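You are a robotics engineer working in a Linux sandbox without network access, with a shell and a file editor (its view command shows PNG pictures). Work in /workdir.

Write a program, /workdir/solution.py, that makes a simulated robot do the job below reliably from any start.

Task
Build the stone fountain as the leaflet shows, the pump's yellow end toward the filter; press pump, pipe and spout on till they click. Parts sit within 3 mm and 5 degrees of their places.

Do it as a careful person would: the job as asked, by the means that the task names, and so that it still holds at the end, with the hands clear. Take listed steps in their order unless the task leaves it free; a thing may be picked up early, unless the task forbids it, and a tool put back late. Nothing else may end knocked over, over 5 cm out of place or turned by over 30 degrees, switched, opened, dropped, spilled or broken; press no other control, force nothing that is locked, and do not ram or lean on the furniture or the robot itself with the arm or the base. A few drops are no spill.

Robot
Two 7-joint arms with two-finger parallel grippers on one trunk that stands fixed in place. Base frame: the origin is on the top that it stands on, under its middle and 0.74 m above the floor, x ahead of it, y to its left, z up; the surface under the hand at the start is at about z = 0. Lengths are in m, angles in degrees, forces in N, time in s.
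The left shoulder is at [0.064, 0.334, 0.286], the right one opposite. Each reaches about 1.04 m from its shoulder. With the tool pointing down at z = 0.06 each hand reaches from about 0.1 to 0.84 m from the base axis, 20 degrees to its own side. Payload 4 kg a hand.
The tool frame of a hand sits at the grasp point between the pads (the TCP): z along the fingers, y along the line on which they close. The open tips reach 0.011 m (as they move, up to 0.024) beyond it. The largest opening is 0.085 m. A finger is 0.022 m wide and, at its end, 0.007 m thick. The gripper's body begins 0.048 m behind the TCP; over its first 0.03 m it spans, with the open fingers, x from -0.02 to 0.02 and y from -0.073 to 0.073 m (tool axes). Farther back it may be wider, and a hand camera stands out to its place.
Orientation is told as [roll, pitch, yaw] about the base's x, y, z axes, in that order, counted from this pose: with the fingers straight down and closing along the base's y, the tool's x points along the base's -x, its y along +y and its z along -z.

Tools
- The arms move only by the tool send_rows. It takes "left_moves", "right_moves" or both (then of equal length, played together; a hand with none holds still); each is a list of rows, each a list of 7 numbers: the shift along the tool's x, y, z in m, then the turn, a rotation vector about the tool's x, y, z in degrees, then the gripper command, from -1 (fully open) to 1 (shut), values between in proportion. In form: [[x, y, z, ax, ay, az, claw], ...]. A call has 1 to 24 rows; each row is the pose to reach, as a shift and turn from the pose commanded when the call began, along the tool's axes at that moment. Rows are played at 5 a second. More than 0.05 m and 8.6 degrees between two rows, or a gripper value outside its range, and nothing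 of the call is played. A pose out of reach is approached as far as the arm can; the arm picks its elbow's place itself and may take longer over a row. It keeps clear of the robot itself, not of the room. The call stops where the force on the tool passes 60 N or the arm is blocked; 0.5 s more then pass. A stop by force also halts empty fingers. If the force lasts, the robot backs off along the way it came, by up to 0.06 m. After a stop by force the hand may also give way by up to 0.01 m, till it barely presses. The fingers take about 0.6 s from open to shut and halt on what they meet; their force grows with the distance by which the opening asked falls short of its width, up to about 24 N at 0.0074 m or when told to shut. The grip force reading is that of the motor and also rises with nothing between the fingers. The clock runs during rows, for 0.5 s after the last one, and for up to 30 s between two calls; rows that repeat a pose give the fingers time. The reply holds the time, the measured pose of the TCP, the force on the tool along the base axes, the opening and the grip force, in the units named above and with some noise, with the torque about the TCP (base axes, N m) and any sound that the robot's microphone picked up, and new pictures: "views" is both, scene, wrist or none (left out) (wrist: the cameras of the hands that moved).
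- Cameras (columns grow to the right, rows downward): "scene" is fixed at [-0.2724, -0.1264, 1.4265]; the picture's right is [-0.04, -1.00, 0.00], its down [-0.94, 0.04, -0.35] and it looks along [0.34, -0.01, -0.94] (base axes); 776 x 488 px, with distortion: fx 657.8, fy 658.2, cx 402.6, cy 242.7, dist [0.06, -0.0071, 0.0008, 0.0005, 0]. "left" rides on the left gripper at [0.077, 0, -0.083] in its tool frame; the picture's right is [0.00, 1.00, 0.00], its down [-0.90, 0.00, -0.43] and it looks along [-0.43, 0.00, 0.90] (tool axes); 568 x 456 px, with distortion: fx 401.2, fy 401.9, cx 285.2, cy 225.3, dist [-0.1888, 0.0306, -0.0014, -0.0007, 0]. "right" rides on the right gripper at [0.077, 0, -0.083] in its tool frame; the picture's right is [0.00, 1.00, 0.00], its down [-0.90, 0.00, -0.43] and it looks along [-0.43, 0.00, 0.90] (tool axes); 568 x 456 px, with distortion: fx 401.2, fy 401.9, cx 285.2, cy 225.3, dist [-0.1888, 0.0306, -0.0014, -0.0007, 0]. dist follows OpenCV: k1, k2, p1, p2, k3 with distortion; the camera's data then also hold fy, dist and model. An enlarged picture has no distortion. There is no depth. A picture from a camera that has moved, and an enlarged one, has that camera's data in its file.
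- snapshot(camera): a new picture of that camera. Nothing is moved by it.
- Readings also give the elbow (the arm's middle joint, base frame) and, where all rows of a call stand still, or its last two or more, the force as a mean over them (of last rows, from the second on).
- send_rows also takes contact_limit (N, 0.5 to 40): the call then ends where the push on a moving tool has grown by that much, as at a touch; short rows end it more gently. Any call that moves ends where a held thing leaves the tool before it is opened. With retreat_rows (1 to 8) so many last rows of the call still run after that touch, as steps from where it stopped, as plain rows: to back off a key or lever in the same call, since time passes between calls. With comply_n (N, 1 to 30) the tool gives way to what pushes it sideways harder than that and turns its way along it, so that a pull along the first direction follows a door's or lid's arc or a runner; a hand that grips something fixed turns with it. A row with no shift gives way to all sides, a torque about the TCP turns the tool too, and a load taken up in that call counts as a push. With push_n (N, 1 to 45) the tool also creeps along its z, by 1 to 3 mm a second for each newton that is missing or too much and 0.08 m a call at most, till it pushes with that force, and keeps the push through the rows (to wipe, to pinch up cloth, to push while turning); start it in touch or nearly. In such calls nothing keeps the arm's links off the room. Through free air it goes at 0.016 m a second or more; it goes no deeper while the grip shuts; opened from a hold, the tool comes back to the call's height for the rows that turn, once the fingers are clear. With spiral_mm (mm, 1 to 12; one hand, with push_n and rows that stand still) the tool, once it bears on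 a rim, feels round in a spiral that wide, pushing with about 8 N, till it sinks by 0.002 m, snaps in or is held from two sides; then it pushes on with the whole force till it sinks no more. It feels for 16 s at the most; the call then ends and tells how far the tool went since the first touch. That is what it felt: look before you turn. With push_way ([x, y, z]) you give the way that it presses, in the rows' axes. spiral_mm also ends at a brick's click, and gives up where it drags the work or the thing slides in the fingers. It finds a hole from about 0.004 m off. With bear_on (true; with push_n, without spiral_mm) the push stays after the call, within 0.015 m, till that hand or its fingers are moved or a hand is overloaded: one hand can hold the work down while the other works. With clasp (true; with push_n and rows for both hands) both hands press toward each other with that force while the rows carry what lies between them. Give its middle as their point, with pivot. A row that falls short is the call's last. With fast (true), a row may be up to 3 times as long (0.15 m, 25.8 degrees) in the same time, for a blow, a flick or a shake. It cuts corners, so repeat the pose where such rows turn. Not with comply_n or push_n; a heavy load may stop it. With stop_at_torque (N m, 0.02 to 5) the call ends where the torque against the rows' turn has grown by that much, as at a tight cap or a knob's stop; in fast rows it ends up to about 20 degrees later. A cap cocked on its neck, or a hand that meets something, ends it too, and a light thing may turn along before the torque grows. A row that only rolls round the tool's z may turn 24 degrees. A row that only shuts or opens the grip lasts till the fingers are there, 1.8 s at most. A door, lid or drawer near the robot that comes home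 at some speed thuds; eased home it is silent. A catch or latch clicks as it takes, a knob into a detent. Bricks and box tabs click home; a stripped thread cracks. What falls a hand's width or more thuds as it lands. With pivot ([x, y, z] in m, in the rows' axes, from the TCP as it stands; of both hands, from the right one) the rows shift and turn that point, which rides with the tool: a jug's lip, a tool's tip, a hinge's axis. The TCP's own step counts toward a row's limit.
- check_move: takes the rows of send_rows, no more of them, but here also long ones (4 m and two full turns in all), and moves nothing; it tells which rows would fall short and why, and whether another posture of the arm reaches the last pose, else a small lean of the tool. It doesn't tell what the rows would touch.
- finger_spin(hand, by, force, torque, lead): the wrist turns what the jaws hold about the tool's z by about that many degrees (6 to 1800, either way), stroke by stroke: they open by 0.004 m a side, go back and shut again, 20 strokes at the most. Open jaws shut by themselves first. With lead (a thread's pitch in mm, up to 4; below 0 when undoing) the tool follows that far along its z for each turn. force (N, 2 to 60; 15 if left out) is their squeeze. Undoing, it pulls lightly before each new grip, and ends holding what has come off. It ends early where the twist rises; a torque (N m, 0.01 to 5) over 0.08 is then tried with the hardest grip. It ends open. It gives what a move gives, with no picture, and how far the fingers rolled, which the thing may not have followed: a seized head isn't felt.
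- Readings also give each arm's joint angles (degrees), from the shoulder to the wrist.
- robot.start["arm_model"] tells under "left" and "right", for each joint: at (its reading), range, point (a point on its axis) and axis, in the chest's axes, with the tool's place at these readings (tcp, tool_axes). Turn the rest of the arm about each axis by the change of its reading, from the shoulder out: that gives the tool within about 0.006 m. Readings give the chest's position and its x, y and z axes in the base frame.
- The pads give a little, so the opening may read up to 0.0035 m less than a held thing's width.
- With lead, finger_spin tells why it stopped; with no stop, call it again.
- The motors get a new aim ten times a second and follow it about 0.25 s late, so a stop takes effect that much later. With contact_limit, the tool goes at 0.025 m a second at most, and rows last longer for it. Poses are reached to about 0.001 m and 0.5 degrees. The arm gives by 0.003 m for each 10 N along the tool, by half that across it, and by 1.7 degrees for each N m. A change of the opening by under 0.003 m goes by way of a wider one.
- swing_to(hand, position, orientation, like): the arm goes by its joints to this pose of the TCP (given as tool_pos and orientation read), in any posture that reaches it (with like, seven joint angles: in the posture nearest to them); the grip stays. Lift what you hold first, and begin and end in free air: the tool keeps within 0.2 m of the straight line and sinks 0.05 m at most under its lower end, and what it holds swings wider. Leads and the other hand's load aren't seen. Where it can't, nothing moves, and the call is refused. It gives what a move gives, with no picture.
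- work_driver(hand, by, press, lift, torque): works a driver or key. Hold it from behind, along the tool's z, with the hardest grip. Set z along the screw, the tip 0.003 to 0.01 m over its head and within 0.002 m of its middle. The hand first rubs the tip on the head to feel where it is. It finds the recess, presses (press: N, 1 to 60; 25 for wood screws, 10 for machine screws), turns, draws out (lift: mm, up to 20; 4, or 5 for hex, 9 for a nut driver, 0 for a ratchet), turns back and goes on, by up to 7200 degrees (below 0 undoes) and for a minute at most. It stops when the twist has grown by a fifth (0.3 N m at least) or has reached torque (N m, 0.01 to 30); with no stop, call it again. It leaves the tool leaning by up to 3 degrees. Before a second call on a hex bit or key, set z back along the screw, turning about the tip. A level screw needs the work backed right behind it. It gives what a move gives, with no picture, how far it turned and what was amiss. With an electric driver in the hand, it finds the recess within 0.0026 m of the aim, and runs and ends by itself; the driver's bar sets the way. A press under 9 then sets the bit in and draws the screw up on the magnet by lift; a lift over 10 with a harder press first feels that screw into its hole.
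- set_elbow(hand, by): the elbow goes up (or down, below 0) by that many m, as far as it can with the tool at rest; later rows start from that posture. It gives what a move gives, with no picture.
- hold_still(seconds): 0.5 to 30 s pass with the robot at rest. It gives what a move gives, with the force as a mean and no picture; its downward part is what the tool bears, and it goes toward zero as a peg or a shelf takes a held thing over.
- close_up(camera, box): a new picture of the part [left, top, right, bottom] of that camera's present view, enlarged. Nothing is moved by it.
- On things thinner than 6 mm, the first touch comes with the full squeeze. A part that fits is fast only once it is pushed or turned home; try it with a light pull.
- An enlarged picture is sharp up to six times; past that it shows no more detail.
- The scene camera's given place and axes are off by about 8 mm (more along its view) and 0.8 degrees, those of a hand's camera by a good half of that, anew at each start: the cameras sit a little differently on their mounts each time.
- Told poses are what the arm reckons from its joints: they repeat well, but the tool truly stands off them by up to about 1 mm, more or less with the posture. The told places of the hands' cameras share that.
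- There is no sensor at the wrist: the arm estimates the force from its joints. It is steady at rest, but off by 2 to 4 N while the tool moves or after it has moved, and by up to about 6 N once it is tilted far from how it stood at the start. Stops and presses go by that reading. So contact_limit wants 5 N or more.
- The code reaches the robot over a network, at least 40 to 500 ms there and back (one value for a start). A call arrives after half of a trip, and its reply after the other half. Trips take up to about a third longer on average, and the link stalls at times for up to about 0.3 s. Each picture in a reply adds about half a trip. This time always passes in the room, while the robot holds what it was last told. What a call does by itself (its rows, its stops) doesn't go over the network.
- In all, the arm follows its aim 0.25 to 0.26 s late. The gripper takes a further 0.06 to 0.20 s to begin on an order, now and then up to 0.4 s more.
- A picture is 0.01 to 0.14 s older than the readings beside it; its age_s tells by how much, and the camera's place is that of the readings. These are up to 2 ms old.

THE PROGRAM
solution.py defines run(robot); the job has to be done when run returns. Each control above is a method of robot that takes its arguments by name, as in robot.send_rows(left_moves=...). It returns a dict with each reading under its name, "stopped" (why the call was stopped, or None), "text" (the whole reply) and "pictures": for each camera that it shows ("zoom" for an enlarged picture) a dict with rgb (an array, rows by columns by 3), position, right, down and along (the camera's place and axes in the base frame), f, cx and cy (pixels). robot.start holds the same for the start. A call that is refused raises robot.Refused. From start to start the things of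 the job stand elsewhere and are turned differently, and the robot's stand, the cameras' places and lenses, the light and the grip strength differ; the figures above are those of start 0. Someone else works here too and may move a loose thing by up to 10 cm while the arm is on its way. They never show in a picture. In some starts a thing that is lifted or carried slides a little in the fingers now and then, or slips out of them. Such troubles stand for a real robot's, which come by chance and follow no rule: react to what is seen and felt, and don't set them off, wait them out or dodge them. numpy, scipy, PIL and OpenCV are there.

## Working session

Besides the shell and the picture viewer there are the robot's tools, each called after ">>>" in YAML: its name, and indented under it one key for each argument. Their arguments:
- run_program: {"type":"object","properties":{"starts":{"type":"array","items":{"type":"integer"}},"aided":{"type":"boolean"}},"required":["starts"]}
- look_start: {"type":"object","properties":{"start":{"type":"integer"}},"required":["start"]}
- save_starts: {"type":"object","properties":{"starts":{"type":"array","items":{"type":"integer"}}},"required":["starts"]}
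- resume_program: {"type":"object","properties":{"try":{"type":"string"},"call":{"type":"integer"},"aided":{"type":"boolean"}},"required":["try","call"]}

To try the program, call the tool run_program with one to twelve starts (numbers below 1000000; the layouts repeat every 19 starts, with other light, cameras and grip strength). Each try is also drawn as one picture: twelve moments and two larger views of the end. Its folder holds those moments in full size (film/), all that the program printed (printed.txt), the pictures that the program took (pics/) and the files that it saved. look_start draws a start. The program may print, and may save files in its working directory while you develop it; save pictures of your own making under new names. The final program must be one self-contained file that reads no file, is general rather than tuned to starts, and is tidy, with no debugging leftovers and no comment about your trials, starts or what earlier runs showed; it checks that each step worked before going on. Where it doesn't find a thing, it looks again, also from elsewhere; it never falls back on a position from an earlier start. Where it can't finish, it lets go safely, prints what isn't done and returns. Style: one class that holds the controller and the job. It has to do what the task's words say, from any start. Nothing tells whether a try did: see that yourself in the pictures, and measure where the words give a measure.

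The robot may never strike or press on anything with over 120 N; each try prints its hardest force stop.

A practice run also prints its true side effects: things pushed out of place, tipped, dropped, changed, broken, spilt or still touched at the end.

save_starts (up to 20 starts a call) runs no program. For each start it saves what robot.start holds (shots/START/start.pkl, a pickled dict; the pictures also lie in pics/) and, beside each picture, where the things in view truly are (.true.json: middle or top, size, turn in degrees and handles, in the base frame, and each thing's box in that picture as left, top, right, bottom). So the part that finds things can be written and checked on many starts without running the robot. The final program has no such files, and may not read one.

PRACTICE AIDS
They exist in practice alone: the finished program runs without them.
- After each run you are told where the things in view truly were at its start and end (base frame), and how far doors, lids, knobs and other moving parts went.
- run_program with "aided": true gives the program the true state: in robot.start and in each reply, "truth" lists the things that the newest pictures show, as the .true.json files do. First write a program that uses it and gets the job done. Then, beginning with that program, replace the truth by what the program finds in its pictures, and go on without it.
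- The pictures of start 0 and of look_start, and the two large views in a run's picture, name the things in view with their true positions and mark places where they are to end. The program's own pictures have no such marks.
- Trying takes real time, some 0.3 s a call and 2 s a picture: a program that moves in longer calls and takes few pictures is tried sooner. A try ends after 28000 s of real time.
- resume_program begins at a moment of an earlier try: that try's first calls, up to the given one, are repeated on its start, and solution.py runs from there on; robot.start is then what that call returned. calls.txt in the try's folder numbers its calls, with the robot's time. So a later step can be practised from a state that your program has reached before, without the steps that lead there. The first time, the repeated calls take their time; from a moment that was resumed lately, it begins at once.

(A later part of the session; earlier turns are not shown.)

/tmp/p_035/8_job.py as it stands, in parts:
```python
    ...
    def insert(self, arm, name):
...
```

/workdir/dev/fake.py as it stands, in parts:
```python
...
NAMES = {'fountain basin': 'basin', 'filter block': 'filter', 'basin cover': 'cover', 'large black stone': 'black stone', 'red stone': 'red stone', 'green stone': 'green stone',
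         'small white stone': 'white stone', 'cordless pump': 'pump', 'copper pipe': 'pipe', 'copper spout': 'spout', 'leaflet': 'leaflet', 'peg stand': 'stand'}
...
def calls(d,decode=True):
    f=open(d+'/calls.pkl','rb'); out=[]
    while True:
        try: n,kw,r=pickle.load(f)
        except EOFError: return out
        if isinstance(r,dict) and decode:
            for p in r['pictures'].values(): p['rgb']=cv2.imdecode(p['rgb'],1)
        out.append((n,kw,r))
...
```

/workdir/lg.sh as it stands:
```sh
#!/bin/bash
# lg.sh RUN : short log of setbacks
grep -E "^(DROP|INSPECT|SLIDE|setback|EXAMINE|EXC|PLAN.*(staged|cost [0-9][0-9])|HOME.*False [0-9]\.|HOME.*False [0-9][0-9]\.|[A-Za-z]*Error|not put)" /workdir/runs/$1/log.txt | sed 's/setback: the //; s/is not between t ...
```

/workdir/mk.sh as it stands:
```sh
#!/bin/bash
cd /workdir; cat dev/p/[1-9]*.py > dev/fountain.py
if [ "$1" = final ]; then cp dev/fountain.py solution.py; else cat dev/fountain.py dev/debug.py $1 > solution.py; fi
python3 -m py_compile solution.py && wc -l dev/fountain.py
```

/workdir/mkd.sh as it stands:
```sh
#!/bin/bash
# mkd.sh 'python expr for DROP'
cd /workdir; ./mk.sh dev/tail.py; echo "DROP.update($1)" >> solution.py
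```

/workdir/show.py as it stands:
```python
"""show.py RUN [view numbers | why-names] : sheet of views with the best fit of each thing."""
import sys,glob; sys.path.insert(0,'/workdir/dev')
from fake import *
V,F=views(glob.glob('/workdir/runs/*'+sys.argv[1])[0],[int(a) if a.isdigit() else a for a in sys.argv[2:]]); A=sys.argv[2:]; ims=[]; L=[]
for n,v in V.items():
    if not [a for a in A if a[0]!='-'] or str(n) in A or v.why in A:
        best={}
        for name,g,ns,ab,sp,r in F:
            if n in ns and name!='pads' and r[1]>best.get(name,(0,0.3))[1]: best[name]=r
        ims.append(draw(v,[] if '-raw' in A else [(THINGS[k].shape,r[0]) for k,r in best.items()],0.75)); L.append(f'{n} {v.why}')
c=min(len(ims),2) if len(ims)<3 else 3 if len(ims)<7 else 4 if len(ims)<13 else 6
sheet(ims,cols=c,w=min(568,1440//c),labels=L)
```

View /workdir/pics/a.png

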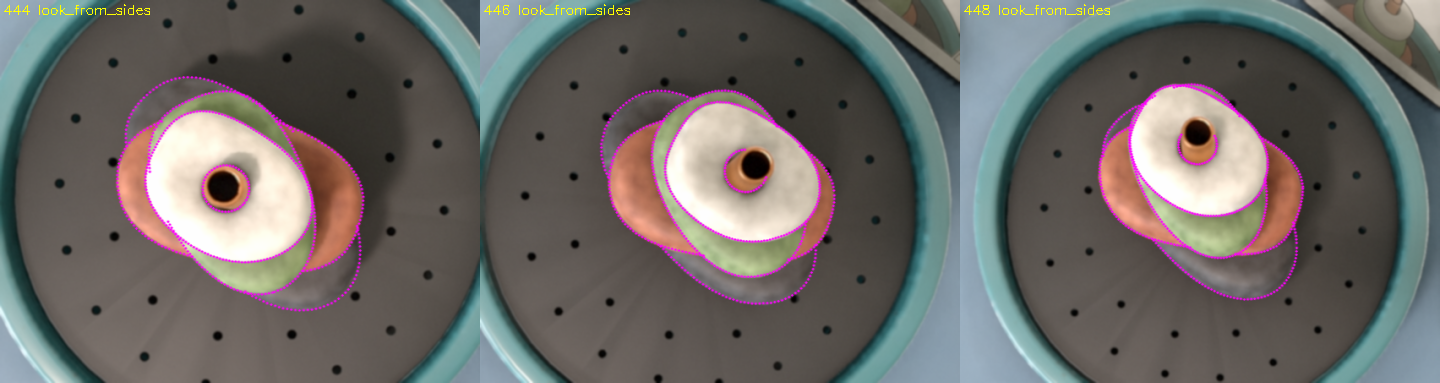

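```bash
cd /workdir && rm -rf runs/033_start38/pics runs/033_start27/pics runs/034_*/pics && ./mkd.sh '{**{n: 0.4 for n in PARTS}, "calls": 1200}'
```

```text
1733 dev/fountain.py
```

>>> run_program:
  starts: [40,41,42,43]
  aided: true

```text
start 40: the program ran to its end; ended at 1535 s after 819 calls; force stops 0; side effects: fountain red was dropped, not set down; fountain white was dropped, not set down; fountain green was dropped, not set down; picture: runs/036_start40/film.png
truly, at the start (base frame, m): fountain basin middle [0.375, 0.03, 0.032], turned -89.0 degrees; filter block middle [0.131, 0.274, 0.016], turned 137.0 degrees; basin cover middle [0.407, 0.385, 0.01], turned -164.0 degrees; large black stone middle [0.383, -0.212, 0.012], turned -18.0 degrees; red stone middle [0.158, -0.023, 0.011], turned -11.0 degrees; green stone middle [0.432, -0.354, 0.01], turned 9.0 degrees; small white stone middle [0.064, -0.204, 0.009], turned -8.0 degrees; cordless pump middle [0.505, 0.215, 0.021], turned -133.0 degrees; copper pipe middle [0.366, 0.195, 0.071], turned 89.0 degrees; copper spout middle [0.474, -0.189, 0.012], turned -3.0 degrees; peg stand middle [0.366, 0.195, 0.015], turned 89.0 degrees; leaflet middle [0.627, -0.058, 0.133], turned -91.0 degrees
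truly, at the end (base frame, m): fountain basin middle [0.375, 0.03, 0.032], turned -89.0 degrees; basin cover middle [0.376, 0.03, 0.062], turned -148.0 degrees; large black stone middle [0.375, 0.031, 0.083], turned -88.0 degrees; red stone middle [0.376, 0.031, 0.105], turned -63.0 degrees; green stone middle [0.375, 0.029, 0.125], turned -108.0 degrees; small white stone middle [0.374, 0.029, 0.144], turned -78.0 degrees; cordless pump middle [0.375, 0.03, 0.035], turned -88.0 degrees; copper pipe middle [0.375, 0.03, 0.105], turned 73.0 degrees; copper spout middle [0.375, 0.03, 0.167], turned -17.0 degrees
built; 9; cpu 191; filter fell; pipe fell; red stone fell; green stone fell; fingers are not round the green stone; fingers are not round the green stone; fingers are not round the green stone; fingers are not round the green stone; fingers are not round the green stone; fingers are not round the green stone; fingers are not round the green stone; fingers are not round the green stone

start 41: the program ran to its end; ended at 1534 s after 718 calls; force stops 0; side effects: none; picture: runs/036_start41/film.png
truly, at the start (base frame, m): fountain basin middle [0.347, -0.19, 0.032], turned -90.0 degrees; filter block middle [0.165, -0.124, 0.016], turned 6.0 degrees; basin cover middle [0.262, 0.192, 0.01], turned -108.0 degrees; large black stone middle [0.422, -0.532, 0.012], turned -51.0 degrees; red stone middle [0.295, -0.389, 0.011], turned -4.0 degrees; green stone middle [0.142, -0.471, 0.01], turned 55.0 degrees; small white stone middle [0.18, -0.252, 0.009], turned -126.0 degrees; cordless pump middle [0.523, 0.082, 0.021], turned 30.0 degrees; copper pipe middle [0.325, -0.007, 0.071], turned 96.0 degrees; copper spout middle [0.447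, -0.034, 0.012], turned 98.0 degrees; leaflet middle [0.621, -0.24, 0.133], turned -90.0 degrees; peg stand middle [0.325, -0.007, 0.015], turned 96.0 degrees
truly, at the end (base frame, m): fountain basin middle [0.289, -0.192, 0.032], turned -90.0 degrees; basin cover middle [0.29, -0.191, 0.062], turned -90.0 degrees; large black stone middle [0.29, -0.191, 0.083], turned -90.0 degrees; red stone middle [0.29, -0.191, 0.105], turned -65.0 degrees; green stone middle [0.288, -0.192, 0.125], turned -109.0 degrees; small white stone middle [0.173, -0.256, 0.009], turned -123.0 degrees; cordless pump middle [0.289, -0.192, 0.035], turned -90.0 degrees; copper pipe middle [0.289, -0.192, 0.105], turned -134.0 degrees; copper spout middle [0.447, -0.034, 0.012], turned 98.0 degrees
built; 7; cpu 456; pump fell; fingers are not round the pump; basin is not where it was; filter fell; pipe fell; black stone fell; green stone is not where the hand went; setback: no hand gets at the white stone; setback: no hand gets at the white stone; setback: no hand gets at the white stone; setback: no hand gets at the white stone; setback: no hand gets at the white stone

start 42: the program ran to its end; ended at 809 s after 475 calls; force stops 0; side effects: none; picture: runs/036_start42/film.png
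truly, at the start (base frame, m): fountain basin middle [0.367, -0.086, 0.032], turned -101.0 degrees; filter block middle [0.115, 0.179, 0.016], turned -107.0 degrees; basin cover middle [0.453, 0.337, 0.01], turned 171.0 degrees; large black stone middle [0.422, -0.357, 0.012], turned 92.0 degrees; red stone middle [0.172, -0.224, 0.011], turned 167.0 degrees; green stone middle [0.302, -0.374, 0.01], turned 85.0 degrees; small white stone middle [0.273, -0.273, 0.009], turned 74.0 degrees; cordless pump middle [0.287, 0.261, 0.021], turned -141.0 degrees; copper pipe middle [0.265, 0.096, 0.071], turned 93.0 degrees; copper spout middle [0.483, -0.254, 0.012], turned -38.0 degrees; leaflet middle [0.63, -0.191, 0.133], turned -91.0 degrees; peg stand middle [0.265, 0.096, 0.015], turned 93.0 degrees
truly, at the end (base frame, m): fountain basin middle [0.367, -0.086, 0.032], turned -101.0 degrees; basin cover middle [0.368, -0.086, 0.062], turned 79.0 degrees; large black stone middle [0.367, -0.086, 0.083], turned -101.0 degrees; red stone middle [0.369, -0.086, 0.105], turned -76.0 degrees; green stone middle [0.367, -0.087, 0.125], turned -121.0 degrees; small white stone middle [0.368, -0.087, 0.144], turned -90.0 degrees; cordless pump middle [0.367, -0.086, 0.035], turned -100.0 degrees; copper pipe middle [0.367, -0.086, 0.105], turned -156.0 degrees; copper spout middle [0.367, -0.086, 0.167], turned -171.0 degrees
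built; 9; cpu 104; filter fell; pipe fell; cover fell; spout fell; the fountain is built

start 43: the program ran to its end; ended at 1827 s after 695 calls; force stops 0; side effects: none; picture: runs/036_start43/film.png
truly, at the start (base frame, m): fountain basin middle [0.291, -0.032, 0.032], turned -94.0 degrees; filter block middle [0.057, 0.181, 0.016], turned 173.0 degrees; basin cover middle [0.433, 0.317, 0.01], turned 58.0 degrees; large black stone middle [0.413, -0.38, 0.012], turned 59.0 degrees; red stone middle [0.095, -0.212, 0.011], turned -144.0 degrees; green stone middle [0.305, -0.426, 0.01], turned 143.0 degrees; small white stone middle [0.429, -0.248, 0.009], turned -61.0 degrees; cordless pump middle [0.237, 0.181, 0.021], turned 103.0 degrees; copper pipe middle [0.328, 0.136, 0.071], turned 89.0 degrees; copper spout middle [0.296, -0.265, 0.012], turned -69.0 degrees; leaflet middle [0.583, -0.072, 0.133], turned -90.0 degrees; peg stand middle [0.328, 0.136, 0.015], turned 89.0 degrees
truly, at the end (base frame, m): fountain basin middle [0.291, -0.032, 0.032], turned -94.0 degrees; basin cover middle [0.29, -0.033, 0.062], turned 86.0 degrees; large black stone middle [0.291, -0.031, 0.083], turned -78.0 degrees; red stone middle [0.283, -0.105, 0.067], turned 171.0 degrees; green stone middle [0.305, -0.426, 0.01], turned 143.0 degrees; small white stone middle [0.429, -0.248, 0.009], turned -61.0 degrees; copper pipe middle [0.291, -0.032, 0.105], turned 104.0 degrees; copper spout middle [0.296, -0.265, 0.012], turned -69.0 degrees
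built; 5; cpu 375; filter has gone from its place; pipe fell; left arm has no clear way; red stone fell; not put in: red stone, green stone, white stone, spout
```

```bash
cd /workdir; ./lg.sh 036_start40 60 | cut -c1-110; grep -c thud runs/036_start40/log.txt;  grep thud runs/036_start40/log.txt | cut -c1-70
```

```text
EXAMINE 78 filter [0.14 0.29 0.01] 0.83 err [-0.42 -0.08  0.17] yaw -0.5 tilt 0.1/0 foot 0.0
DROP filter [0.28 0.04 0.24]
filter fell
EXAMINE 102 filter [0.4  0.17 0.01] 0.66 err [-1.84  2.21  0.61] yaw 34.3 tilt 89.7/90 foot 0.014
EXAMINE 109 filter [0.38 0.03 0.  ] 0.84 err [ 0.37  0.3  -0.24] yaw 18.7 tilt 90.0/90 foot 0.014
HOME filter False 90.3mm 90.2deg err [ 0.37  0.3  -0.24] yaw 18.7 tilt 90.0/90 foot 0.014
PLAN filter left cost 10.5 lean -27 staged w36 [50. 41.  0. 92. 15. 71. 25.] 1.3s
DROP pipe [0.37 0.2  0.16]
pipe fell
INSPECT 209 [('fil', 0.86, 0.0), ('fil', 0.86, 0.0)]
DROP red stone [0.26 0.07 0.2 ]
red stone fell
EXAMINE 293 red stone [0.12 0.14 0.01] 0.85 err [1.26 0.21 0.2 ] yaw -0.7 tilt 179.9/180 foot 0.0
PLAN red stone right cost 22.2 lean 1 staged w52 [ 59.  42. -38.  99.  33.  50. -44.] 2.2s
PLAN red stone left cost 16.8 lean 64 staged w52 [-25.  58. -29. 123. -13.  58. 152.] 0.9s
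EXAMINE 344 red stone [0.4  0.37 0.01] 0.84 err [ 1.27  0.84 -0.33] yaw -0.1 tilt 0.1/0 foot 0.0
DROP green stone [ 0.39 -0.02  0.21]
green stone fell
EXAMINE 401 green stone [ 0.5  -0.17  0.01] 0.81 err [ 0.38 -1.26  0.06] yaw -0.1 tilt 179.9/0 foot 0.0
PLAN green stone none: staged slide
SLIDE 401 green stone [ 509.4  -169.26   19.91] [-179.94   -0.01  111.85] r 0.24010106552032157
EXAMINE 419 green stone [ 0.47 -0.19  0.01] 0.85 err [ 0.26 -1.92 -0.33] yaw 0.6 tilt 0.1/0 foot 0.0
      8 fingers are not round the green stone
left arm has no clear way
DROP white stone [ 0.34 -0.01  0.21]
white stone fell
EXAMINE 594 white stone [ 0.41 -0.14  0.01] 0.00 err [0.22 0.23 1.16] yaw -1.8 tilt 180.0/180 foot 0.056
EXAMINE 601 white stone [0.38 0.03 0.  ] 0.89 err [-0.44  0.64  0.96] yaw 1.1 tilt 179.9/180 foot 0.056
HOME white stone False 88.2mm 180.0deg err [-0.44  0.64  0.96] yaw 1.1 tilt 179.9/180 foot 0.056
PLAN white stone right cost 34.4 lean 22 staged w52 [ 60.  17.  -0. 126.  35.  23. -68.] 3.8s
PLAN white stone left cost 18.7 lean 64 staged w40 [-58.  59. -29. 132.  91. -39.   7.] 0.8s
EXAMINE 657 white stone [0.27 0.36 0.01] 0.73 err [0.77 0.51 1.14] yaw 177.9 tilt 179.8/0 foot 0.0
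PLAN white stone left cost 19.5 lean 64 staged w40 [-42.  62. -28.  98.   4.  87. 154.] 0.8s
EXAMINE 688 white stone [ 0.44 -0.37  0.01] 0.90 err [-0.18  0.5   0.92] yaw 0.5 tilt 179.9/180 foot 0.0
PLAN white stone left cost 23.2 lean 29 staged w40 [ 52.  71.  -0.  30. -27.  66.  68.] 7.6s
PLAN white stone left cost 18.8 lean 64 staged w40 [ 38.  77. -52.  75. -42.  16. 114.] 1.4s
EXAMINE 736 white stone [0.34 0.32 0.01] 0.80 err [ 0.19  0.02 -0.65] yaw 0.8 tilt 0.1/0 foot 0.0
EXAMINE 772 spout [ 0.42 -0.21  0.01] 0.81 err [ 0.81  0.14 -0.64] yaw -3.8 tilt 72.0/73 foot -0.011
PLAN spout left cost 10.6 lean 36 direct w29 [ 47.  42.  -0. 100. -72.  19.  98.] 0.9s
INSPECT 779 [('bla', 0.69, 0.3), ('bla', 0.69, 0.3), ('red', 0.71, 0.2), ('red', 0.71, 0.2), ('gre', 0.81, 0.2
spout is not where the hand went
PLAN spout right cost 11.0 lean 36 direct w29 [  44.   40.    0.  105.   35.   61. -147.] 0.8s
INSPECT 789 [('bla', 0.67, 0.2), ('bla', 0.67, 0.2), ('red', 0.73, 0.1), ('red', 0.72, 0.1), ('gre', 0.82, 0.1
2
  [91] t192 send_ l [318.2  34.5 251.4] F[-1.4, -1.6, -3.4] o42.5/0   
  [281] t504 send_ r [302.5  53.8 213.7] F[1.2, -2.0, -0.9] o58.3/0   
```

```bash
cd /workdir && ./lg.sh 036_start41 34 | cut -c1-120; echo; ./lg.sh 036_start43 30 | cut -c1-120
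```

```text
DROP pump [ 0.38 -0.14  0.12]
pump fell
EXAMINE 44 pump [ 0.35 -0.19 -0.  ] 0.88 err [ 0.28  0.05 -0.21] yaw 0.2 tilt 0.2/0 foot 0.014
HOME pump False 58.3mm 35.2deg err [ 0.28  0.05 -0.21] yaw 0.2 tilt 0.2/0 foot 0.014
fingers are not round the pump
HOME pump False 57.9mm 35.2deg err [-0.04 -0.27 -0.21] yaw 0.1 tilt 0.2/0 foot 0.014
PLAN pump left cost 11.3 lean 22 direct w46 [  42.   62.  -59.   71.   67.   90. -137.] 0.2s
basin is not where it was
DROP filter [ 0.21 -0.18  0.14]
filter fell
EXAMINE 163 filter [ 0.29 -0.19  0.  ] 0.93 err [-0.03 -0.34  0.38] yaw 0.4 tilt 0.0/0 foot 0.014
HOME filter False 89.9mm 61.2deg err [-0.03 -0.34  0.38] yaw 0.4 tilt 0.0/0 foot 0.014
PLAN filter right cost 4.5 lean 43 staged w36 [-21.  40. -40. 121.  -7.  57. 137.] 1.8s
DROP pipe [ 0.33 -0.1   0.23]
pipe fell
EXAMINE 244 pipe [ 0.29 -0.19  0.  ] 0.86 err [0.61 0.38 0.02] yaw 1.7 tilt 90.1/90 foot 0.014
HOME pipe False 86.9mm 90.3deg err [0.61 0.38 0.02] yaw 1.7 tilt 90.1/90 foot 0.014
PLAN pipe right cost 13.1 lean 15 staged w12 [  39.   24.    0.  121.   19.   44. -135.] 2.2s
PLAN pipe left cost 16.5 lean 36 direct w12 [  7.  60. -29.  67.  12.  92. 153.] 1.9s
INSPECT 307 [('fil', 0.92, 0.4), ('fil', 0.92, 0.4)]
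DROP black stone [ 0.39 -0.32  0.18]
black stone fell
EXAMINE 363 black stone [ 0.4  -0.32  0.01] 0.82 err [ 0.7  -0.19 -0.92] yaw 0.2 tilt 0.4/0 foot 0.0
PLAN black stone left cost 7.4 lean 15 staged w57 [62. 60. -0. 49. -1. 56.  5.] 2.1s
green stone is not where the hand went
PLAN white stone none: staged slide
SLIDE 479 white stone [ 173.54 -255.25    0.  ] [   0.      0.   -124.69] r 0.13226351735367706
setback: no hand gets at the white stone
EXAMINE 487 white stone [ 0.16 -0.26  0.01] 0.80 err [0.5  0.16 0.05] yaw -0.1 tilt 0.1/0 foot 0.0
PLAN white stone none: staged slide
SLIDE 487 white stone [ 173.5  -255.83    0.05] [  -0.      0.08 -123.08] r 0.13257627238167066
setback: no hand gets at the white stone
EXAMINE 495 white stone [ 0.17 -0.25  0.01] 0.81 err [0.73 0.61 0.03] yaw -0.5 tilt 0.1/0 foot 0.0
PLAN white stone none: staged slide

filter has gone from its place
EXAMINE 60 filter [0.05 0.18 0.01] 0.88 err [-1.71 -1.77 -0.29] yaw -0.1 tilt 0.1/0 foot 0.0
DROP pipe [0.33 0.14 0.16]
pipe fell
INSPECT 138 [('fil', 0.83, 0.3), ('fil', 0.83, 0.3)]
left arm has no clear way
DROP red stone [ 0.27 -0.13  0.23]
red stone fell
EXAMINE 225 red stone [ 0.29 -0.03  0.  ] 0.89 err [-0.66  0.05  0.41] yaw 0.7 tilt 0.5/0 foot 0.056
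HOME red stone False 82.1mm 121.4deg err [-0.66  0.05  0.41] yaw 0.7 tilt 0.5/0 foot 0.056
PLAN red stone none: staged slide
SLIDE 225 red stone [ 278.38 -104.02   56.76] [  0.36   0.32 169.66] r 0.0732182855229466
EXAMINE 241 red stone [ 0.29 -0.03  0.  ] 0.85 err [0.35 1.48 0.46] yaw 0.1 tilt 0.4/0 foot 0.056
HOME red stone False 80.7mm 120.9deg err [0.35 1.48 0.46] yaw 0.1 tilt 0.4/0 foot 0.056
PLAN red stone none: staged slide
SLIDE 241 red stone [ 279.42 -102.55   56.81] [  0.1    0.4  170.12] r 0.07160487728762797
EXAMINE 260 red stone [ 0.29 -0.03  0.  ] 0.86 err [ 0.43  0.66 -0.  ] yaw 0.6 tilt 0.5/0 foot 0.056
HOME red stone False 80.6mm 123.4deg err [ 0.43  0.66 -0.  ] yaw 0.6 tilt 0.5/0 foot 0.056
PLAN red stone none: staged slide
SLIDE 260 red stone [ 280.51 -102.39   56.35] [  0.19   0.45 167.65] r 0.07129218426393437
EXAMINE 277 red stone [ 0.29 -0.03  0.  ] 0.85 err [ 0.22  0.53 -0.03] yaw 0.6 tilt 0.5/0 foot 0.056
HOME red stone False 79.9mm 129.5deg err [ 0.22  0.53 -0.03] yaw 0.6 tilt 0.5/0 foot 0.056
PLAN red stone none: staged slide
SLIDE 277 red stone [ 280.27 -101.54   56.32] [  0.3    0.41 161.56] r 0.0704826735774196
EXAMINE 295 red stone [ 0.29 -0.03  0.  ] 0.82 err [ 0.54  0.42 -0.05] yaw 0.6 tilt 0.5/0 foot 0.056
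HOME red stone False 79.8mm 126.4deg err [ 0.54  0.42 -0.05] yaw 0.6 tilt 0.5/0 foot 0.056
PLAN red stone none: staged slide
SLIDE 295 red stone [ 282.61 -101.65   56.3 ] [  0.26   0.43 164.62] r 0.07030531329628234
EXAMINE 313 red stone [ 0.29 -0.03  0.  ] 0.82 err [ 0.37  0.75 -0.28] yaw 1.0 tilt 0.5/0 foot 0.056
HOME red stone False 80.3mm 126.0deg err [ 0.37  0.75 -0.28] yaw 1.0 tilt 0.5/0 foot 0.056
```

```bash
cd /workdir && f=runs/036_start40/log.txt; for n in $(grep -nE "HOME (red|green|white) stone True" $f | cut -d: -f1); do echo ---; sed -n "$((n-6)),$((n))p" $f | cut -c1-150; done; echo; n=$(grep -n "fingers are not round the green" $f | head -1 | cut -d: -f1); sed -n "$((n-8)),$((n+10))p" $f | cut -c1-170; ls runs/036_start40; grep -h "^DROP.*stone" runs/029*/log.txt runs/02[3-7]*/log.txt
```

```text
---
  [369] t662 send_ r [374.   33.5 190.7] F[-0.7, -1.0, -2.4] o52.9/26 {'contact_limit': 8}   
  [370] t665 send_ r [374.6  32.6 118.5] F[-0.9, -1.6, 3.2] o52.9/26 {'contact_limit': 8}   
  [371] t668 send_ r [374.5  32.7 118.5] F[-0.1, -1.3, -1.4] o65.9/0    
  [372] t669 send_ r [374.1  32.2 156.4] F[-0.4, -0.5, 0.8] o65.9/0    
  [373] t670 send_ r [375.1  32.3 186. ] F[-1.0, -0.8, -0.3] o85.3/0    
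  [375] t672 send_ r [374.7  32.2 220.2] F[-0.1, -0.4, -1.7] o85.3/0    
HOME red stone True 1.6mm 1.5deg err [-0.38 -0.8   0.88] yaw -0.6 tilt 1.5/0 foot 0.094
---
  [544] t1024 send_ l [376.2  31.  192.2] F[-0.3, 0.1, -2.8] o46.4/26 {'contact_limit': 8}   
  [545] t1028 send_ l [376.2  30.9 140.5] F[-2.2, 1.0, 2.8] o46.4/26 {'contact_limit': 8}   
  [546] t1029 send_ l [376.2  30.9 140.6] F[-1.3, -0.1, -1.1] o60.8/0    
  [547] t1031 send_ l [375.6  30.8 178.7] F[-0.8, 0.4, -4.1] o60.8/0    
  [548] t1032 send_ l [375.7  30.8 208.4] F[-1.1, 0.5, -3.6] o85.0/0    
  [550] t1034 send_ l [375.7  30.8 219.9] F[-0.2, 0.7, -3.1] o85.0/0    
HOME green stone True 1.0mm 1.1deg err [0.88 0.5  0.69] yaw -0.1 tilt 1.1/0 foot 0.115
---
  [758] t1427 send_ l [374.   35.1 198.5] F[0.2, -1.4, -2.8] o39.6/25 {'contact_limit': 8}   
  [759] t1428 send_ l [373.7  34.7 193.6] F[-0.2, -0.9, -2.5] o39.6/26 {'contact_limit': 8}   
  [760] t1430 send_ l [373.3  34.4 161.7] F[-0.1, -1.6, 2.6] o39.6/26 {'contact_limit': 8}   
  [761] t1432 send_ l [373.2  34.5 161.7] F[-0.1, -0.6, -1.3] o54.0/0    
  [762] t1434 send_ l [373.1  34.9 199.1] F[-1.6, -0.6, -4.2] o54.0/0    
  [763] t1435 send_ l [373.   34.  229.8] F[-1.3, 0.2, -4.0] o85.3/0    
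HOME white stone True 1.1mm 1.2deg err [ 0.39 -0.05  0.56] yaw -0.1 tilt 1.2/0 foot 0.135

  [420] t767 swing l [ 525.  -179.1  170. ] F[-0.1, -1.0, -3.1] o85.0/0  dq 1 q [ 38  48  -2  63 -20  55  60]  
  [421] t770 swing l [ 469.  -189.2  129.7] F[1.8, 0.4, -2.4] o85.0/0  dq 0 q [ 49  43   1  81 -12  36  25]  
  [422] t771 swing l [ 469.  -189.2   96.1] F[-0.1, 0.4, -1.7] o85.0/0  dq 0 q [ 49  46   0  82 -12  31  26]  
SURVEY 423 lost [] new [] moved [] green stone [0.89 0.64] err [ 0.35 -2.4   0.17] yaw 0.5 tilt 0.1/0 foot 0.0
  [424] t774 send_ l [ 469.3 -189.2   55.5] F[0.5, 0.2, -1.8] o60.8/0 {'contact_limit': 10}   
SURVEY 425 lost [] new [] moved [] green stone [0.88] err [ 0.14 -2.01  0.17] yaw 0.5 tilt 0.1/0 foot 0.0
  [426] t776 send_ l [ 470.6 -188.8   44.6] F[0.8, 0.4, -0.4] o61.2/0 {'contact_limit': 10}  stopped in row 2 (left hand): the force on the tool changed by as much as was
SURVEY 427 lost [] new [] moved [] green stone [0.89] err [ 0.57 -2.07  0.17] yaw 0.2 tilt 0.1/0 foot 0.0
setback: the fingers are not round the green stone
  [428] t778 send_ l [ 469.  -189.2   43.7] F[1.1, -0.3, -2.4] o75.2/0    
  [429] t780 send_ l [ 468.6 -189.1  150.6] F[0.1, 0.2, -3.4] o75.2/0    
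  [430] t782 send_ l [ 468.7 -189.1  150.5] F[0.3, 0.0, -3.4] o85.3/0    
HOME green stone False 264.6mm 137.5deg err [ 0.57 -2.07  0.17] yaw 0.2 tilt 0.1/0 foot 0.0
PLAN green stone left cost 6.7 lean 29 direct w47 [ 28.  49. -34.  90.  43.  22. -16.] 0.7s
  [431] t784 swing l [ 468.9 -188.5  237.7] F[-0.4, -1.5, -4.8] o85.3/0  dq 1 q [49 36  1 72 -9 51 21]  
  [432] t788 swing l [ 468.4 -188.2   95.3] F[0.1, -0.5, -2.8] o85.3/0  dq 3 q [ 29  49 -32  90  40  22 -14]  
SURVEY 433 lost [] new [] moved [] green stone [0.88 0.54] err [ 0.29 -1.95  0.17] yaw 0.4 tilt 0.1/0 foot 0.0
  [434] t790 send_ l [ 468.5 -187.8   55.1] F[0.7, -0.8, -1.5] o60.8/0 {'contact_limit': 10}   
SURVEY 435 lost [] new [] moved [] green stone [0.88] err [ 0.46 -1.8   0.17] yaw 0.3 tilt 0.1/0 foot 0.0
calls.pkl
calls.txt
film
film.png
log.txt
pics
printed.txt
solution.py
views.pkl
DROP black stone [ 0.26 -0.35  0.15]
DROP red stone [ 0.24 -0.27  0.21]
DROP green stone [ 0.28 -0.1   0.2 ]
DROP white stone [ 0.32 -0.24  0.18]
DROP black stone [ 0.46 -0.25  0.16]
DROP black stone [0.44 0.01 0.19]
DROP black stone [ 0.42 -0.11  0.21]
DROP red stone [ 0.23 -0.08  0.2 ]
DROP white stone [ 0.2  -0.23  0.11]
DROP black stone [ 0.38 -0.3   0.18]
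DROP red stone [ 0.26 -0.24  0.16]
DROP green stone [ 0.36 -0.22  0.18]
```

```bash
cd /workdir && cat runs/036_start40/printed.txt | cut -c1-600; head -3 runs/036_start40/calls.txt; grep -HE "^PLAN .*stone.*lean (57|64|71) staged" runs/0[23]*/log.txt | cut -c1-100; for r in 029_start19 029_start20 029_start23 029_start24 036_start40 036_start41 036_start43; do grep -A2 "^DROP.*stone" runs/$r/log.txt | grep -v "^--" | sed 's/F\[[^]]*\]//; s/the commanded pose.*measured//' | cut -c1-170 | paste - - - | sed "s/^/$r /; s/  */ /g" | cut -c1-260; done
```

```text
built; 9; cpu 191; filter fell; pipe fell; red stone fell; green stone fell; fingers are not round the green stone; fingers are not round the green stone; fingers are not round the green stone; fingers are not round the green stone; fingers are not round the green stone; fingers are not round the green stone; fingers are not round the green stone; fingers are not round the green stone
1 1.4 s swing_to
2 4.0 s swing_to
3 6.7 s swing_to
runs/021_start6/log.txt:PLAN green stone right cost 16.5 lean 71 staged w47 [ 67.  71. -26.  78. -75
runs/021_start6/log.txt:PLAN green stone right cost 16.3 lean 71 staged w47 [ 67.  71. -26.  78. -75
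runs/021_start6/log.txt:PLAN green stone right cost 17.1 lean 71 staged w47 [ 67.  71. -26.  78. -76
runs/021_start6/log.txt:PLAN green stone right cost 17.3 lean 71 staged w47 [ 67.  71. -26.  78. -75
runs/021_start6/log.txt:PLAN green stone right cost 15.9 lean 71 staged w47 [ 67.  71. -26.  78. -75
runs/021_start6/log.txt:PLAN green stone left cost 19.0 lean 71 staged w47 [ -9.  66. -27.  98.  -7.
runs/036_start40/log.txt:PLAN red stone left cost 16.8 lean 64 staged w52 [-25.  58. -29. 123. -13. 
runs/036_start40/log.txt:PLAN white stone left cost 18.7 lean 64 staged w40 [-58.  59. -29. 132.  91
runs/036_start40/log.txt:PLAN white stone left cost 19.5 lean 64 staged w40 [-42.  62. -28.  98.   4
runs/036_start40/log.txt:PLAN white stone left cost 18.8 lean 64 staged w40 [ 38.  77. -52.  75. -42
029_start19 DROP black stone [ 0.26 -0.35 0.15]	 [260] t443 send_ r [ 258.5 -308.8 163.6] o62.8/0 {'heard': 'thud'}	 [261] t444 send_ r [ 258.6 -309. 163.6] o48.7/0 
029_start19 DROP red stone [ 0.24 -0.27 0.21]	 [339] t571 send_ r [ 248. -231.8 220.3] o58.4/0 	 [340] t572 send_ r [ 248. -231.9 220.2] o44.3/0 
029_start19 DROP green stone [ 0.28 -0.1 0.2 ]	 [466] t798 send_ r [ 269. -144.3 211.5] o52.7/0 	 [467] t800 send_ r [ 269. -144.3 211.4] o38.9/0 
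029_start19 DROP white stone [ 0.32 -0.24 0.18]	 [523] t905 send_ r [ 289.6 -209.9 191.7] o45.6/0 {'heard': 'thud'}	 [524] t906 send_ r [ 289.8 -210. 191.6] o31.5/0 
029_start20 DROP black stone [ 0.46 -0.25 0.16]	 [723] t1554 send_ l [ 440.5 -210.8 174. ] o62.9/0 {'heard': 'thud'}	 [724] t1555 send_ l [ 440.7 -210.9 173.8] o48.9/0 
029_start23 DROP black stone [0.44 0.01 0.19]	 [471] t859 send_ l [416.4 -20.5 196.4] o63.5/0 {'heard': 'thud'}	 [472] t860 send_ l [416.4 -20.5 196.3] o48.7/0 
029_start24 DROP black stone [ 0.42 -0.11 0.21]	 [510] t954 send_ l [382.4 -91.3 214.7] o63.5/0 {'heard': 'thud'}	 [511] t955 send_ l [383.2 -92. 214.7] o48.8/0 
029_start24 DROP red stone [ 0.23 -0.08 0.2 ]	 [583] t1085 send_ l [263.7 -52.4 209.3] o58.5/0 {'heard': 'thud'}	 [584] t1086 send_ l [263.6 -52.4 209.2] o44.5/0 
036_start40 DROP red stone [0.26 0.07 0.2 ]	 [281] t504 send_ r [302.5 53.8 213.7] o58.3/0 {'heard': 'thud'}	 [282] t505 send_ r [302.6 53.9 213.6] o44.3/0 
036_start40 DROP green stone [ 0.39 -0.02 0.21]	 [390] t700 send_ r [378.8 15.7 223.9] o52.9/0 	 [391] t702 send_ r [378.9 15.6 223.6] o38.9/0 
036_start40 DROP white stone [ 0.34 -0.01 0.21]	 [583] t1112 send_ r [366. 16.9 221.7] o46.1/0 	 [584] t1113 send_ r [366.1 16.9 221.6] o32.0/0 
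036_start41 DROP black stone [ 0.39 -0.32 0.18]	 [352] t584 send_ l [ 365.8 -285.5 191.3] o63.6/0 {'heard': 'thud'}	 [353] t585 send_ l [ 365.8 -285.5 191.1] o48.8/0 
036_start43 DROP red stone [ 0.27 -0.13 0.23]	 [214] t487 send_ r [276. -90.7 239.3] o58.1/0 	 [215] t488 send_ r [275.6 -91. 239.2] o44.0/0 
```

```bash
cd /workdir && grep -E "^SURVEY" runs/036_start40/log.txt | grep -v "lost \[\] new \[\] moved \[\]" | cut -c1-90 | tail -6; cat > dev/t_track.py <<'E'
import sys; sys.path.insert(0,'/workdir/dev')
from fake import *
C=calls('runs/'+sys.argv[1],False); last=None
for k,(n,kw,r) in enumerate(C):
    for t in (r.get('truth') or []) if isinstance(r,dict) else []:
        if NAMES.get(t['name'])==sys.argv[2]:
            c=np.array(t['centre'])
            if last is None or norm(c-last)>float(sys.argv[3]) if len(sys.argv)>3 else last is None or norm(c-last)>0.002: print(k,n,c*1000,t['yaw'],t['tilt']); last=c
E
python3 dev/t_track.py 036_start41 basin; n=$(grep -n "fingers are not round the pump" runs/036_start41/log.txt | head -1 | cut -d: -f1); sed -n "$((n-10)),$((n+22))p" runs/036_start41/log.txt | cut -c1-150
```

```text
SURVEY 8 lost [] new ['red stone', 'spout', 'green stone', 'black stone', 'basin'] moved [
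SURVEY 10 lost [] new ['stand'] moved []
SURVEY 12 lost [] new ['white stone'] moved []
SURVEY 15 lost [] new ['pump', 'cover', 'pipe'] moved []
SURVEY 175 lost [] new ['pipe'] moved []
SURVEY 603 lost ['spout'] new [] moved [] white stone [0.93 0.69] err [-0.3   0.72  0.96] 
0 start [ 347. -190.   32.] -90.0 0
83 send_rows [ 346. -189.   62.] -90.0 0
85 send_rows [ 309. -192.   66.] -90.0 1
87 send_rows [ 289. -192.   32.] -90.0 0
PLAN pump left cost 9.3 lean 22 direct w46 [  67.   48.    0.   72.   24.   66. -113.] 0.2s
  [45] t89 swing l [ 237.6 -202.6  314.7] F[2.1, -0.2, 0.1] o85.2/0  dq 0 q [ 81  26  -4  76  26  68 -72]  
  [46] t90 swing l [ 312.6 -145.   253.1] F[1.6, -2.8, 1.9] o85.2/0  dq 1 q [ 74  30  -1  80  26  68 -92]  
  [47] t92 swing l [ 383.8 -147.2  198.2] F[0.4, 0.6, 0.9] o85.2/0  dq 1 q [  67   44    0   65   22   77 -108]  
  [48] t93 swing l [ 382.2 -142.8  117.3] F[-0.2, -1.5, 0.7] o85.2/0  dq 1 q [  68   49    1   72   22   66 -112]  
SURVEY 49 lost [] new [] moved [] pump [0.86 0.87] err [ 0.43 -0.03 -0.21] yaw 0.3 tilt 0.2/0 foot 0.014
  [50] t96 send_ l [ 381.9 -142.8   78.1] F[-0.5, 0.5, 1.7] o60.4/0 {'contact_limit': 10}   
SURVEY 51 lost [] new [] moved [] pump [0.78] err [-0.01 -0.2  -0.21] yaw 0.8 tilt 0.2/0 foot 0.014
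  [52] t98 send_ l [ 382.5 -143.8   65.2] F[1.1, -1.0, 2.4] o60.4/0 {'contact_limit': 10}  stopped in row 2 (left hand): the force on the tool changed
SURVEY 53 lost [] new [] moved [] pump [0.75] err [-0.04 -0.27 -0.21] yaw 0.1 tilt 0.2/0 foot 0.014
setback: the fingers are not round the pump
  [54] t99 send_ l [ 381.6 -143.3   65.1] F[0.8, -0.1, 0.6] o74.5/0    
  [55] t102 send_ l [ 380.9 -142.5  220.7] F[0.2, -0.7, -0.5] o74.5/0    
  [56] t104 send_ l [ 380.9 -142.5  220.7] F[-0.1, -2.1, 0.1] o85.2/0    
HOME pump False 57.9mm 35.2deg err [-0.04 -0.27 -0.21] yaw 0.1 tilt 0.2/0 foot 0.014
PLAN pump left cost 11.3 lean 22 direct w46 [  42.   62.  -59.   71.   67.   90. -137.] 0.2s
  [57] t106 swing l [ 392.1 -125.5  197. ] F[0.7, 0.7, 1.5] o85.2/0  dq 3 q [  52   45  -28   70   41   80 -119]  
  [58] t108 swing l [ 381.2 -142.9  143.4] F[0.3, -0.4, 1.5] o85.2/0  dq 2 q [  43   59  -57   69   64   90 -134]  
  [59] t109 swing l [ 381.6 -143.1  117.7] F[2.6, -1.7, 1.0] o85.2/0  dq 3 q [  43   61  -56   71   65   88 -136]  
SURVEY 60 lost [] new [] moved [] pump [0.84 0.84] err [ 0.53  0.13 -0.21] yaw 0.2 tilt 0.2/0 foot 0.014
  [61] t112 send_ l [ 381.6 -142.8   78.3] F[0.9, -0.1, 1.4] o60.4/0 {'contact_limit': 10}   
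SURVEY 62 lost [] new [] moved [] pump [0.78] err [-0.22 -0.12 -0.21] yaw 0.2 tilt 0.2/0 foot 0.014
  [63] t114 send_ l [ 380.6 -144.    48.8] F[-0.5, -2.9, 3.1] o60.4/0 {'contact_limit': 10}   
SURVEY 64 lost [] new [] moved [] pump [0.74] err [-0.   -0.1  -0.21] yaw 0.5 tilt 0.2/0 foot 0.014
  [65] t116 send_ l [ 380.9 -143.1   47.7] F[0.6, 0.3, 2.6] o46.1/9    
  [66] t117 send_ l [ 380.8 -143.1   78.4] F[-0.7, 0.4, -1.4] o46.1/10    
LOAD 67 pump [0.89 0.88 0.88] change [ 0.1  -0.77  0.89] [ 0.66 -0.16 -0.16] err [-0.59  0.22  0.28] yaw 0.4 tilt 0.7/0 foot 0.045
  [68] t120 swing l [ 346.7 -189.2   91.2] F[-0.8, -0.3, 1.6] o46.1/9  dq 2 q [  43   61  -58   81   74   75 -115]  
LOAD 69 pump [0.88 0.88 0.88] change [-0.1  -0.   -0.06] [ 0.13  0.35 -0.24] err [ 0.54 -0.09 -0.01] yaw -0.3 tilt 0.2/1 foot 0.058
  [70] t122 send_ l [ 318.6 -217.1   80.5] F[-0.3, -0.9, 0.5] o46.1/9    
  [72] t124 send_ l [ 286.5 -189.4   80.9] F[1.4, 0.1, -0.2] o46.1/9    
SIGHT 73 basin 0.64 change [-1.81 -1.02  0.  ] err [-0.09  0.01  0.  ] yaw 0.0 tilt 0.0/0 foot 0.0
  [74] t125 send_ l [ 344.7 -189.7   73.8] F[2.1, 1.2, -0.4] o46.1/10    
```

```bash
cd /workdir && n=$(grep -n "^  \[74\]" runs/036_start41/log.txt | cut -d: -f1); sed -n "$((n)),$((n+24))p" runs/036_start41/log.txt | cut -c1-160; python3 dev/t_track.py 036_start40 spout; python3 show.py 036_start41 71 73 75 82
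```

```text
  [74] t125 send_ l [ 344.7 -189.7   73.8] F[2.1, 1.2, -0.4] o46.1/10    
LOAD 75 pump [0.89 0.89 0.89] change [-0.01 -0.01 -0.03] [ 0.04  0.11 -0.03] err [-0.51  0.35 -0.45] yaw -0.2 tilt 0.1/1 foot 0.04
  [76] t127 send_ l [ 345.2 -190.3   66.9] F[1.4, 1.0, 0.3] o46.1/10 {'contact_limit': 8}   
  [77] t128 send_ l [ 345.2 -190.2   62.4] F[-1.1, -1.3, 2.0] o46.1/9 {'contact_limit': 8}   
  [78] t129 send_ l [ 345.1 -190.1   58.9] F[-0.1, -2.3, -0.7] o46.1/9 {'contact_limit': 8}   
  [79] t130 send_ l [ 345.2 -189.5   50.1] F[2.4, -0.4, 2.6] o46.1/20 {'contact_limit': 8}  stopped in row 2 (left hand): the force on the tool changed by as mu
  [80] t131 send_ l [ 345.2 -189.5   49.8] F[0.2, 3.1, 7.9] o46.1/19 {'contact_limit': 8}   
  [81] t132 send_ l [ 345.  -188.9   48.9] F[1.1, 0.2, 3.2] o46.1/19 {'contact_limit': 12}  stopped in row 2 (left hand): the force on the tool changed by as mu
  [82] t134 send_ l [ 345.  -188.8   48.8] F[-2.8, 5.0, 16.3] o46.1/18 {'contact_limit': 20}   
  [83] t135 send_ l [ 343.6 -188.    79.5] F[0.6, -1.5, -19.7] o46.1/19    
LOAD 84 pump [0.73 0.73 0.69] change [ 0.3  -0.21 -0.2 ] [-0.88 -0.5  -0.1 ] err [-0.55 -0.17 -0.96] yaw -0.3 tilt 1.4/2 foot 0.045
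  [85] t138 send_ l [ 306.6 -191.9   83.5] F[-0.5, -0.5, -19.0] o46.1/19    
  [87] t139 send_ l [ 287.4 -193.2   89.1] F[-0.8, -1.7, -1.3] o46.1/19    
SIGHT 88 basin 0.11 change [0. 0. 0.] err [57.91  2.01  0.  ] yaw 0.0 tilt 0.0/0 foot 0.0
setback: the basin is not where it was
  [89] t143 send_ l [ 287.  -191.3  214.9] F[-0.5, -2.6, 2.4] o46.1/20    
  [90] t146 swing l [ 286.8 -191.7  269. ] F[-0.2, 0.8, 0.1] o46.1/20  dq 2 q [  49   47  -64   70   63   92 -108]  
  [91] t150 swing l [392.5  -3.6 181.5] F[0.8, -1.8, -0.5] o46.1/20  dq 1 q [ 53  24  -6 106  33  46 -88]  
  [92] t153 swing l [493.1 200.6  65.9] F[0.3, 0.7, 0.3] o46.1/19  dq 2 q [ 57  40  38 116 -10  21 -56]  
LOAD 93 pump [0.9 0.9 0.9] change [-0.05  0.11  0.05] [ 0.35 -0.13  0.07] err [-0.36 -0.04 -0.47] yaw -0.4 tilt 0.1/0 foot 0.032
  [94] t155 send_ l [493.3 200.3  47.6] F[-0.4, 0.9, -0.4] o46.1/19 {'contact_limit': 8}   
  [95] t156 send_ l [493.7 200.1  34.5] F[1.2, 0.6, -0.4] o46.1/19 {'contact_limit': 8}   
  [96] t158 send_ l [493.7 200.1  34.6] F[0.2, 0.2, 0.1] o60.4/0    
  [97] t159 send_ l [493.2 200.7  74.1] F[2.4, 0.3, 0.2] o60.4/0    
  [98] t161 send_ l [493.4 200.4 104.2] F[2.4, -1.8, -0.3] o85.2/0    
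0 start [ 474. -189.   12.] -3.0 0
407 send_rows [ 438. -205.   12.] -12.0 1
428 send_rows [ 436. -206.   12.] -12.0 0
449 send_rows [ 435. -208.   12.] -10.0 0
470 send_rows [ 433. -210.   11.] -10.0 0
482 close_up [ 433. -212.   11.] -8.0 0
496 send_rows [ 440. -208.   13.] -16.0 57
498 send_rows [ 435. -211.   14.] -4.0 45
499 send_rows [ 434. -206.   12.] -5.0 72
511 send_rows [ 438. -208.   12.] -3.0 72
513 send_rows [ 432. -210.   12.] 1.0 71
514 send_rows [ 421. -211.   12.] 0.0 72
798 send_rows [ 422. -211.   42.] 0.0 73
800 swing_to [ 418. -210.  127.] 0.0 72
801 swing_to [ 386. -173.  165.] -15.0 50
802 swing_to [371. -85. 193.] -18.0 23
803 swing_to [374.  29. 210.] -17.0 0
805 send_rows [415.  29. 201.] -17.0 0
807 send_rows [331.  71. 201.] -17.0 0
809 send_rows [375.  30. 194.] -17.0 0
811 send_rows [375.  30. 187.] -17.0 0
812 send_rows [375.  30. 182.] -17.0 0
813 send_rows [375.  29. 179.] -17.0 0
814 send_rows [375.  30. 167.] -17.0 0
```

View /workdir/pics/a.png

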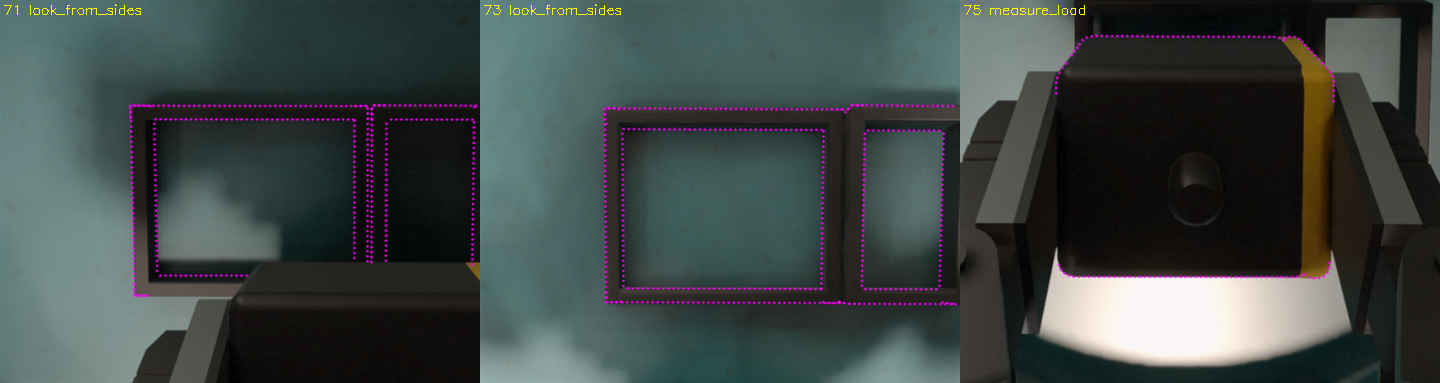

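```bash
cd /workdir && python3 - <<'E'
import sys; sys.path.insert(0,'/workdir/dev')
from fake import *
C=calls('runs/036_start41',False)
for k in range(79,89):
    n,kw,r=C[k]; print(k,n,r.get('heard'),r.get('stopped'),[l for l in r['text'].split('\n') if not l.startswith(('left','right','chest','time','truth','stopped'))][:3])
E
grep -h "heard" runs/0[23]*/log.txt | grep -o "'heard': '[^']*'" | sort | uniq -c; for f in runs/02[1-9]*/log.txt runs/03*/log.txt; do grep -H -A1 "'contact_limit': 20" $f | sed 's/stopped in row.*measured pose//; s/stopped in row.*lies//' | cut -c1-150; done | head -40
```

```text
79 send_rows None stopped in row 2 (left hand): the force on the tool changed by as much as was asked; the commanded pose now lies on the row's line, as far along as the tool got []
80 send_rows None None []
81 send_rows None stopped in row 2 (left hand): the force on the tool changed by as much as was asked; the commanded pose now lies on the row's line, as far along as the tool got []
82 send_rows None None []
83 send_rows None None []
84 close_up None None ['1.97 times; it has an f, cx and cy of its own']
85 send_rows None None []
86 close_up None None ['2.18 times; it has an f, cx and cy of its own']
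87 send_rows None None []
88 close_up None None ['2.23 times; it has an f, cx and cy of its own']
      1 'heard': 'pop'
     78 'heard': 'snap'
     30 'heard': 'thud'
runs/025_start22/log.txt:  [69] t119 send_ l [ 345.8 -189.    48.4] F[-1.3, 5.0, 12.8] o46.1/33 {'contact_limit': 20}   {'heard': 'snap'}
runs/025_start22/log.txt-  [70] t121 send_ l [ 346.9 -186.6   45.1] F[3.9, 1.7, 0.2] o60.0/0    
runs/029_start24/log.txt:  [276] t515 send_ r [314.8 -40.1 160.7] F[0.3, 1.4, -1.1] o11.5/20 {'contact_limit': 20}   
runs/029_start24/log.txt-  [277] t517 send_ r [315.5 -39.9 210.4] F[-2.4, 0.7, -1.5] o11.5/21    
--
runs/029_start24/log.txt:  [290] t530 send_ r [313.3 -39.9 154. ] F[-2.6, 0.8, 10.7] o11.5/21 {'contact_limit': 20}   
runs/029_start24/log.txt-  [291] t532 send_ r [313.7 -39.9 205.6] F[-1.8, -0.1, -2.2] o11.5/21    
--
runs/029_start24/log.txt:  [304] t546 send_ r [310.6 -38.  152.7] F[-2.7, 1.1, 14.5] o11.5/21 {'contact_limit': 20}   
runs/029_start24/log.txt-  [305] t547 send_ r [310.3 -39.1 201.3] F[-1.8, 0.4, -2.3] o11.5/21    
runs/033_start27/log.txt:  [344] t651 send_ r [387.5 -76.5 135.8] F[-1.7, -0.2, 13.8] o11.6/23 {'contact_limit': 20}   
runs/033_start27/log.txt-  [345] t652 send_ r [386.2 -77.5 172.6] F[-1.2, -2.6, -3.0] o11.6/23    
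--
runs/033_start27/log.txt:  [376] t701 send_ r [389.1 -77.  120.3] F[0.1, -1.0, 15.7] o11.6/23 {'contact_limit': 20}   
runs/033_start27/log.txt-  [377] t703 send_ r [386.9 -79.2 167.1] F[-0.1, -0.5, -1.0] o11.6/23    
runs/034_start38/log.txt:  [163] t303 send_ l [ 258.7 -164.5   85.7] F[-2.8, 3.8, 12.8] o11.7/45 {'contact_limit': 20}   
runs/034_start38/log.txt-  [164] t305 send_ l [ 258.3 -163.8  125.7] F[-1.2, 2.0, -1.1] o11.7/45    
runs/036_start41/log.txt:  [82] t134 send_ l [ 345.  -188.8   48.8] F[-2.8, 5.0, 16.3] o46.1/18 {'contact_limit': 20}   
runs/036_start41/log.txt-  [83] t135 send_ l [ 343.6 -188.    79.5] F[0.6, -1.5, -19.7] o46.1/19    
```

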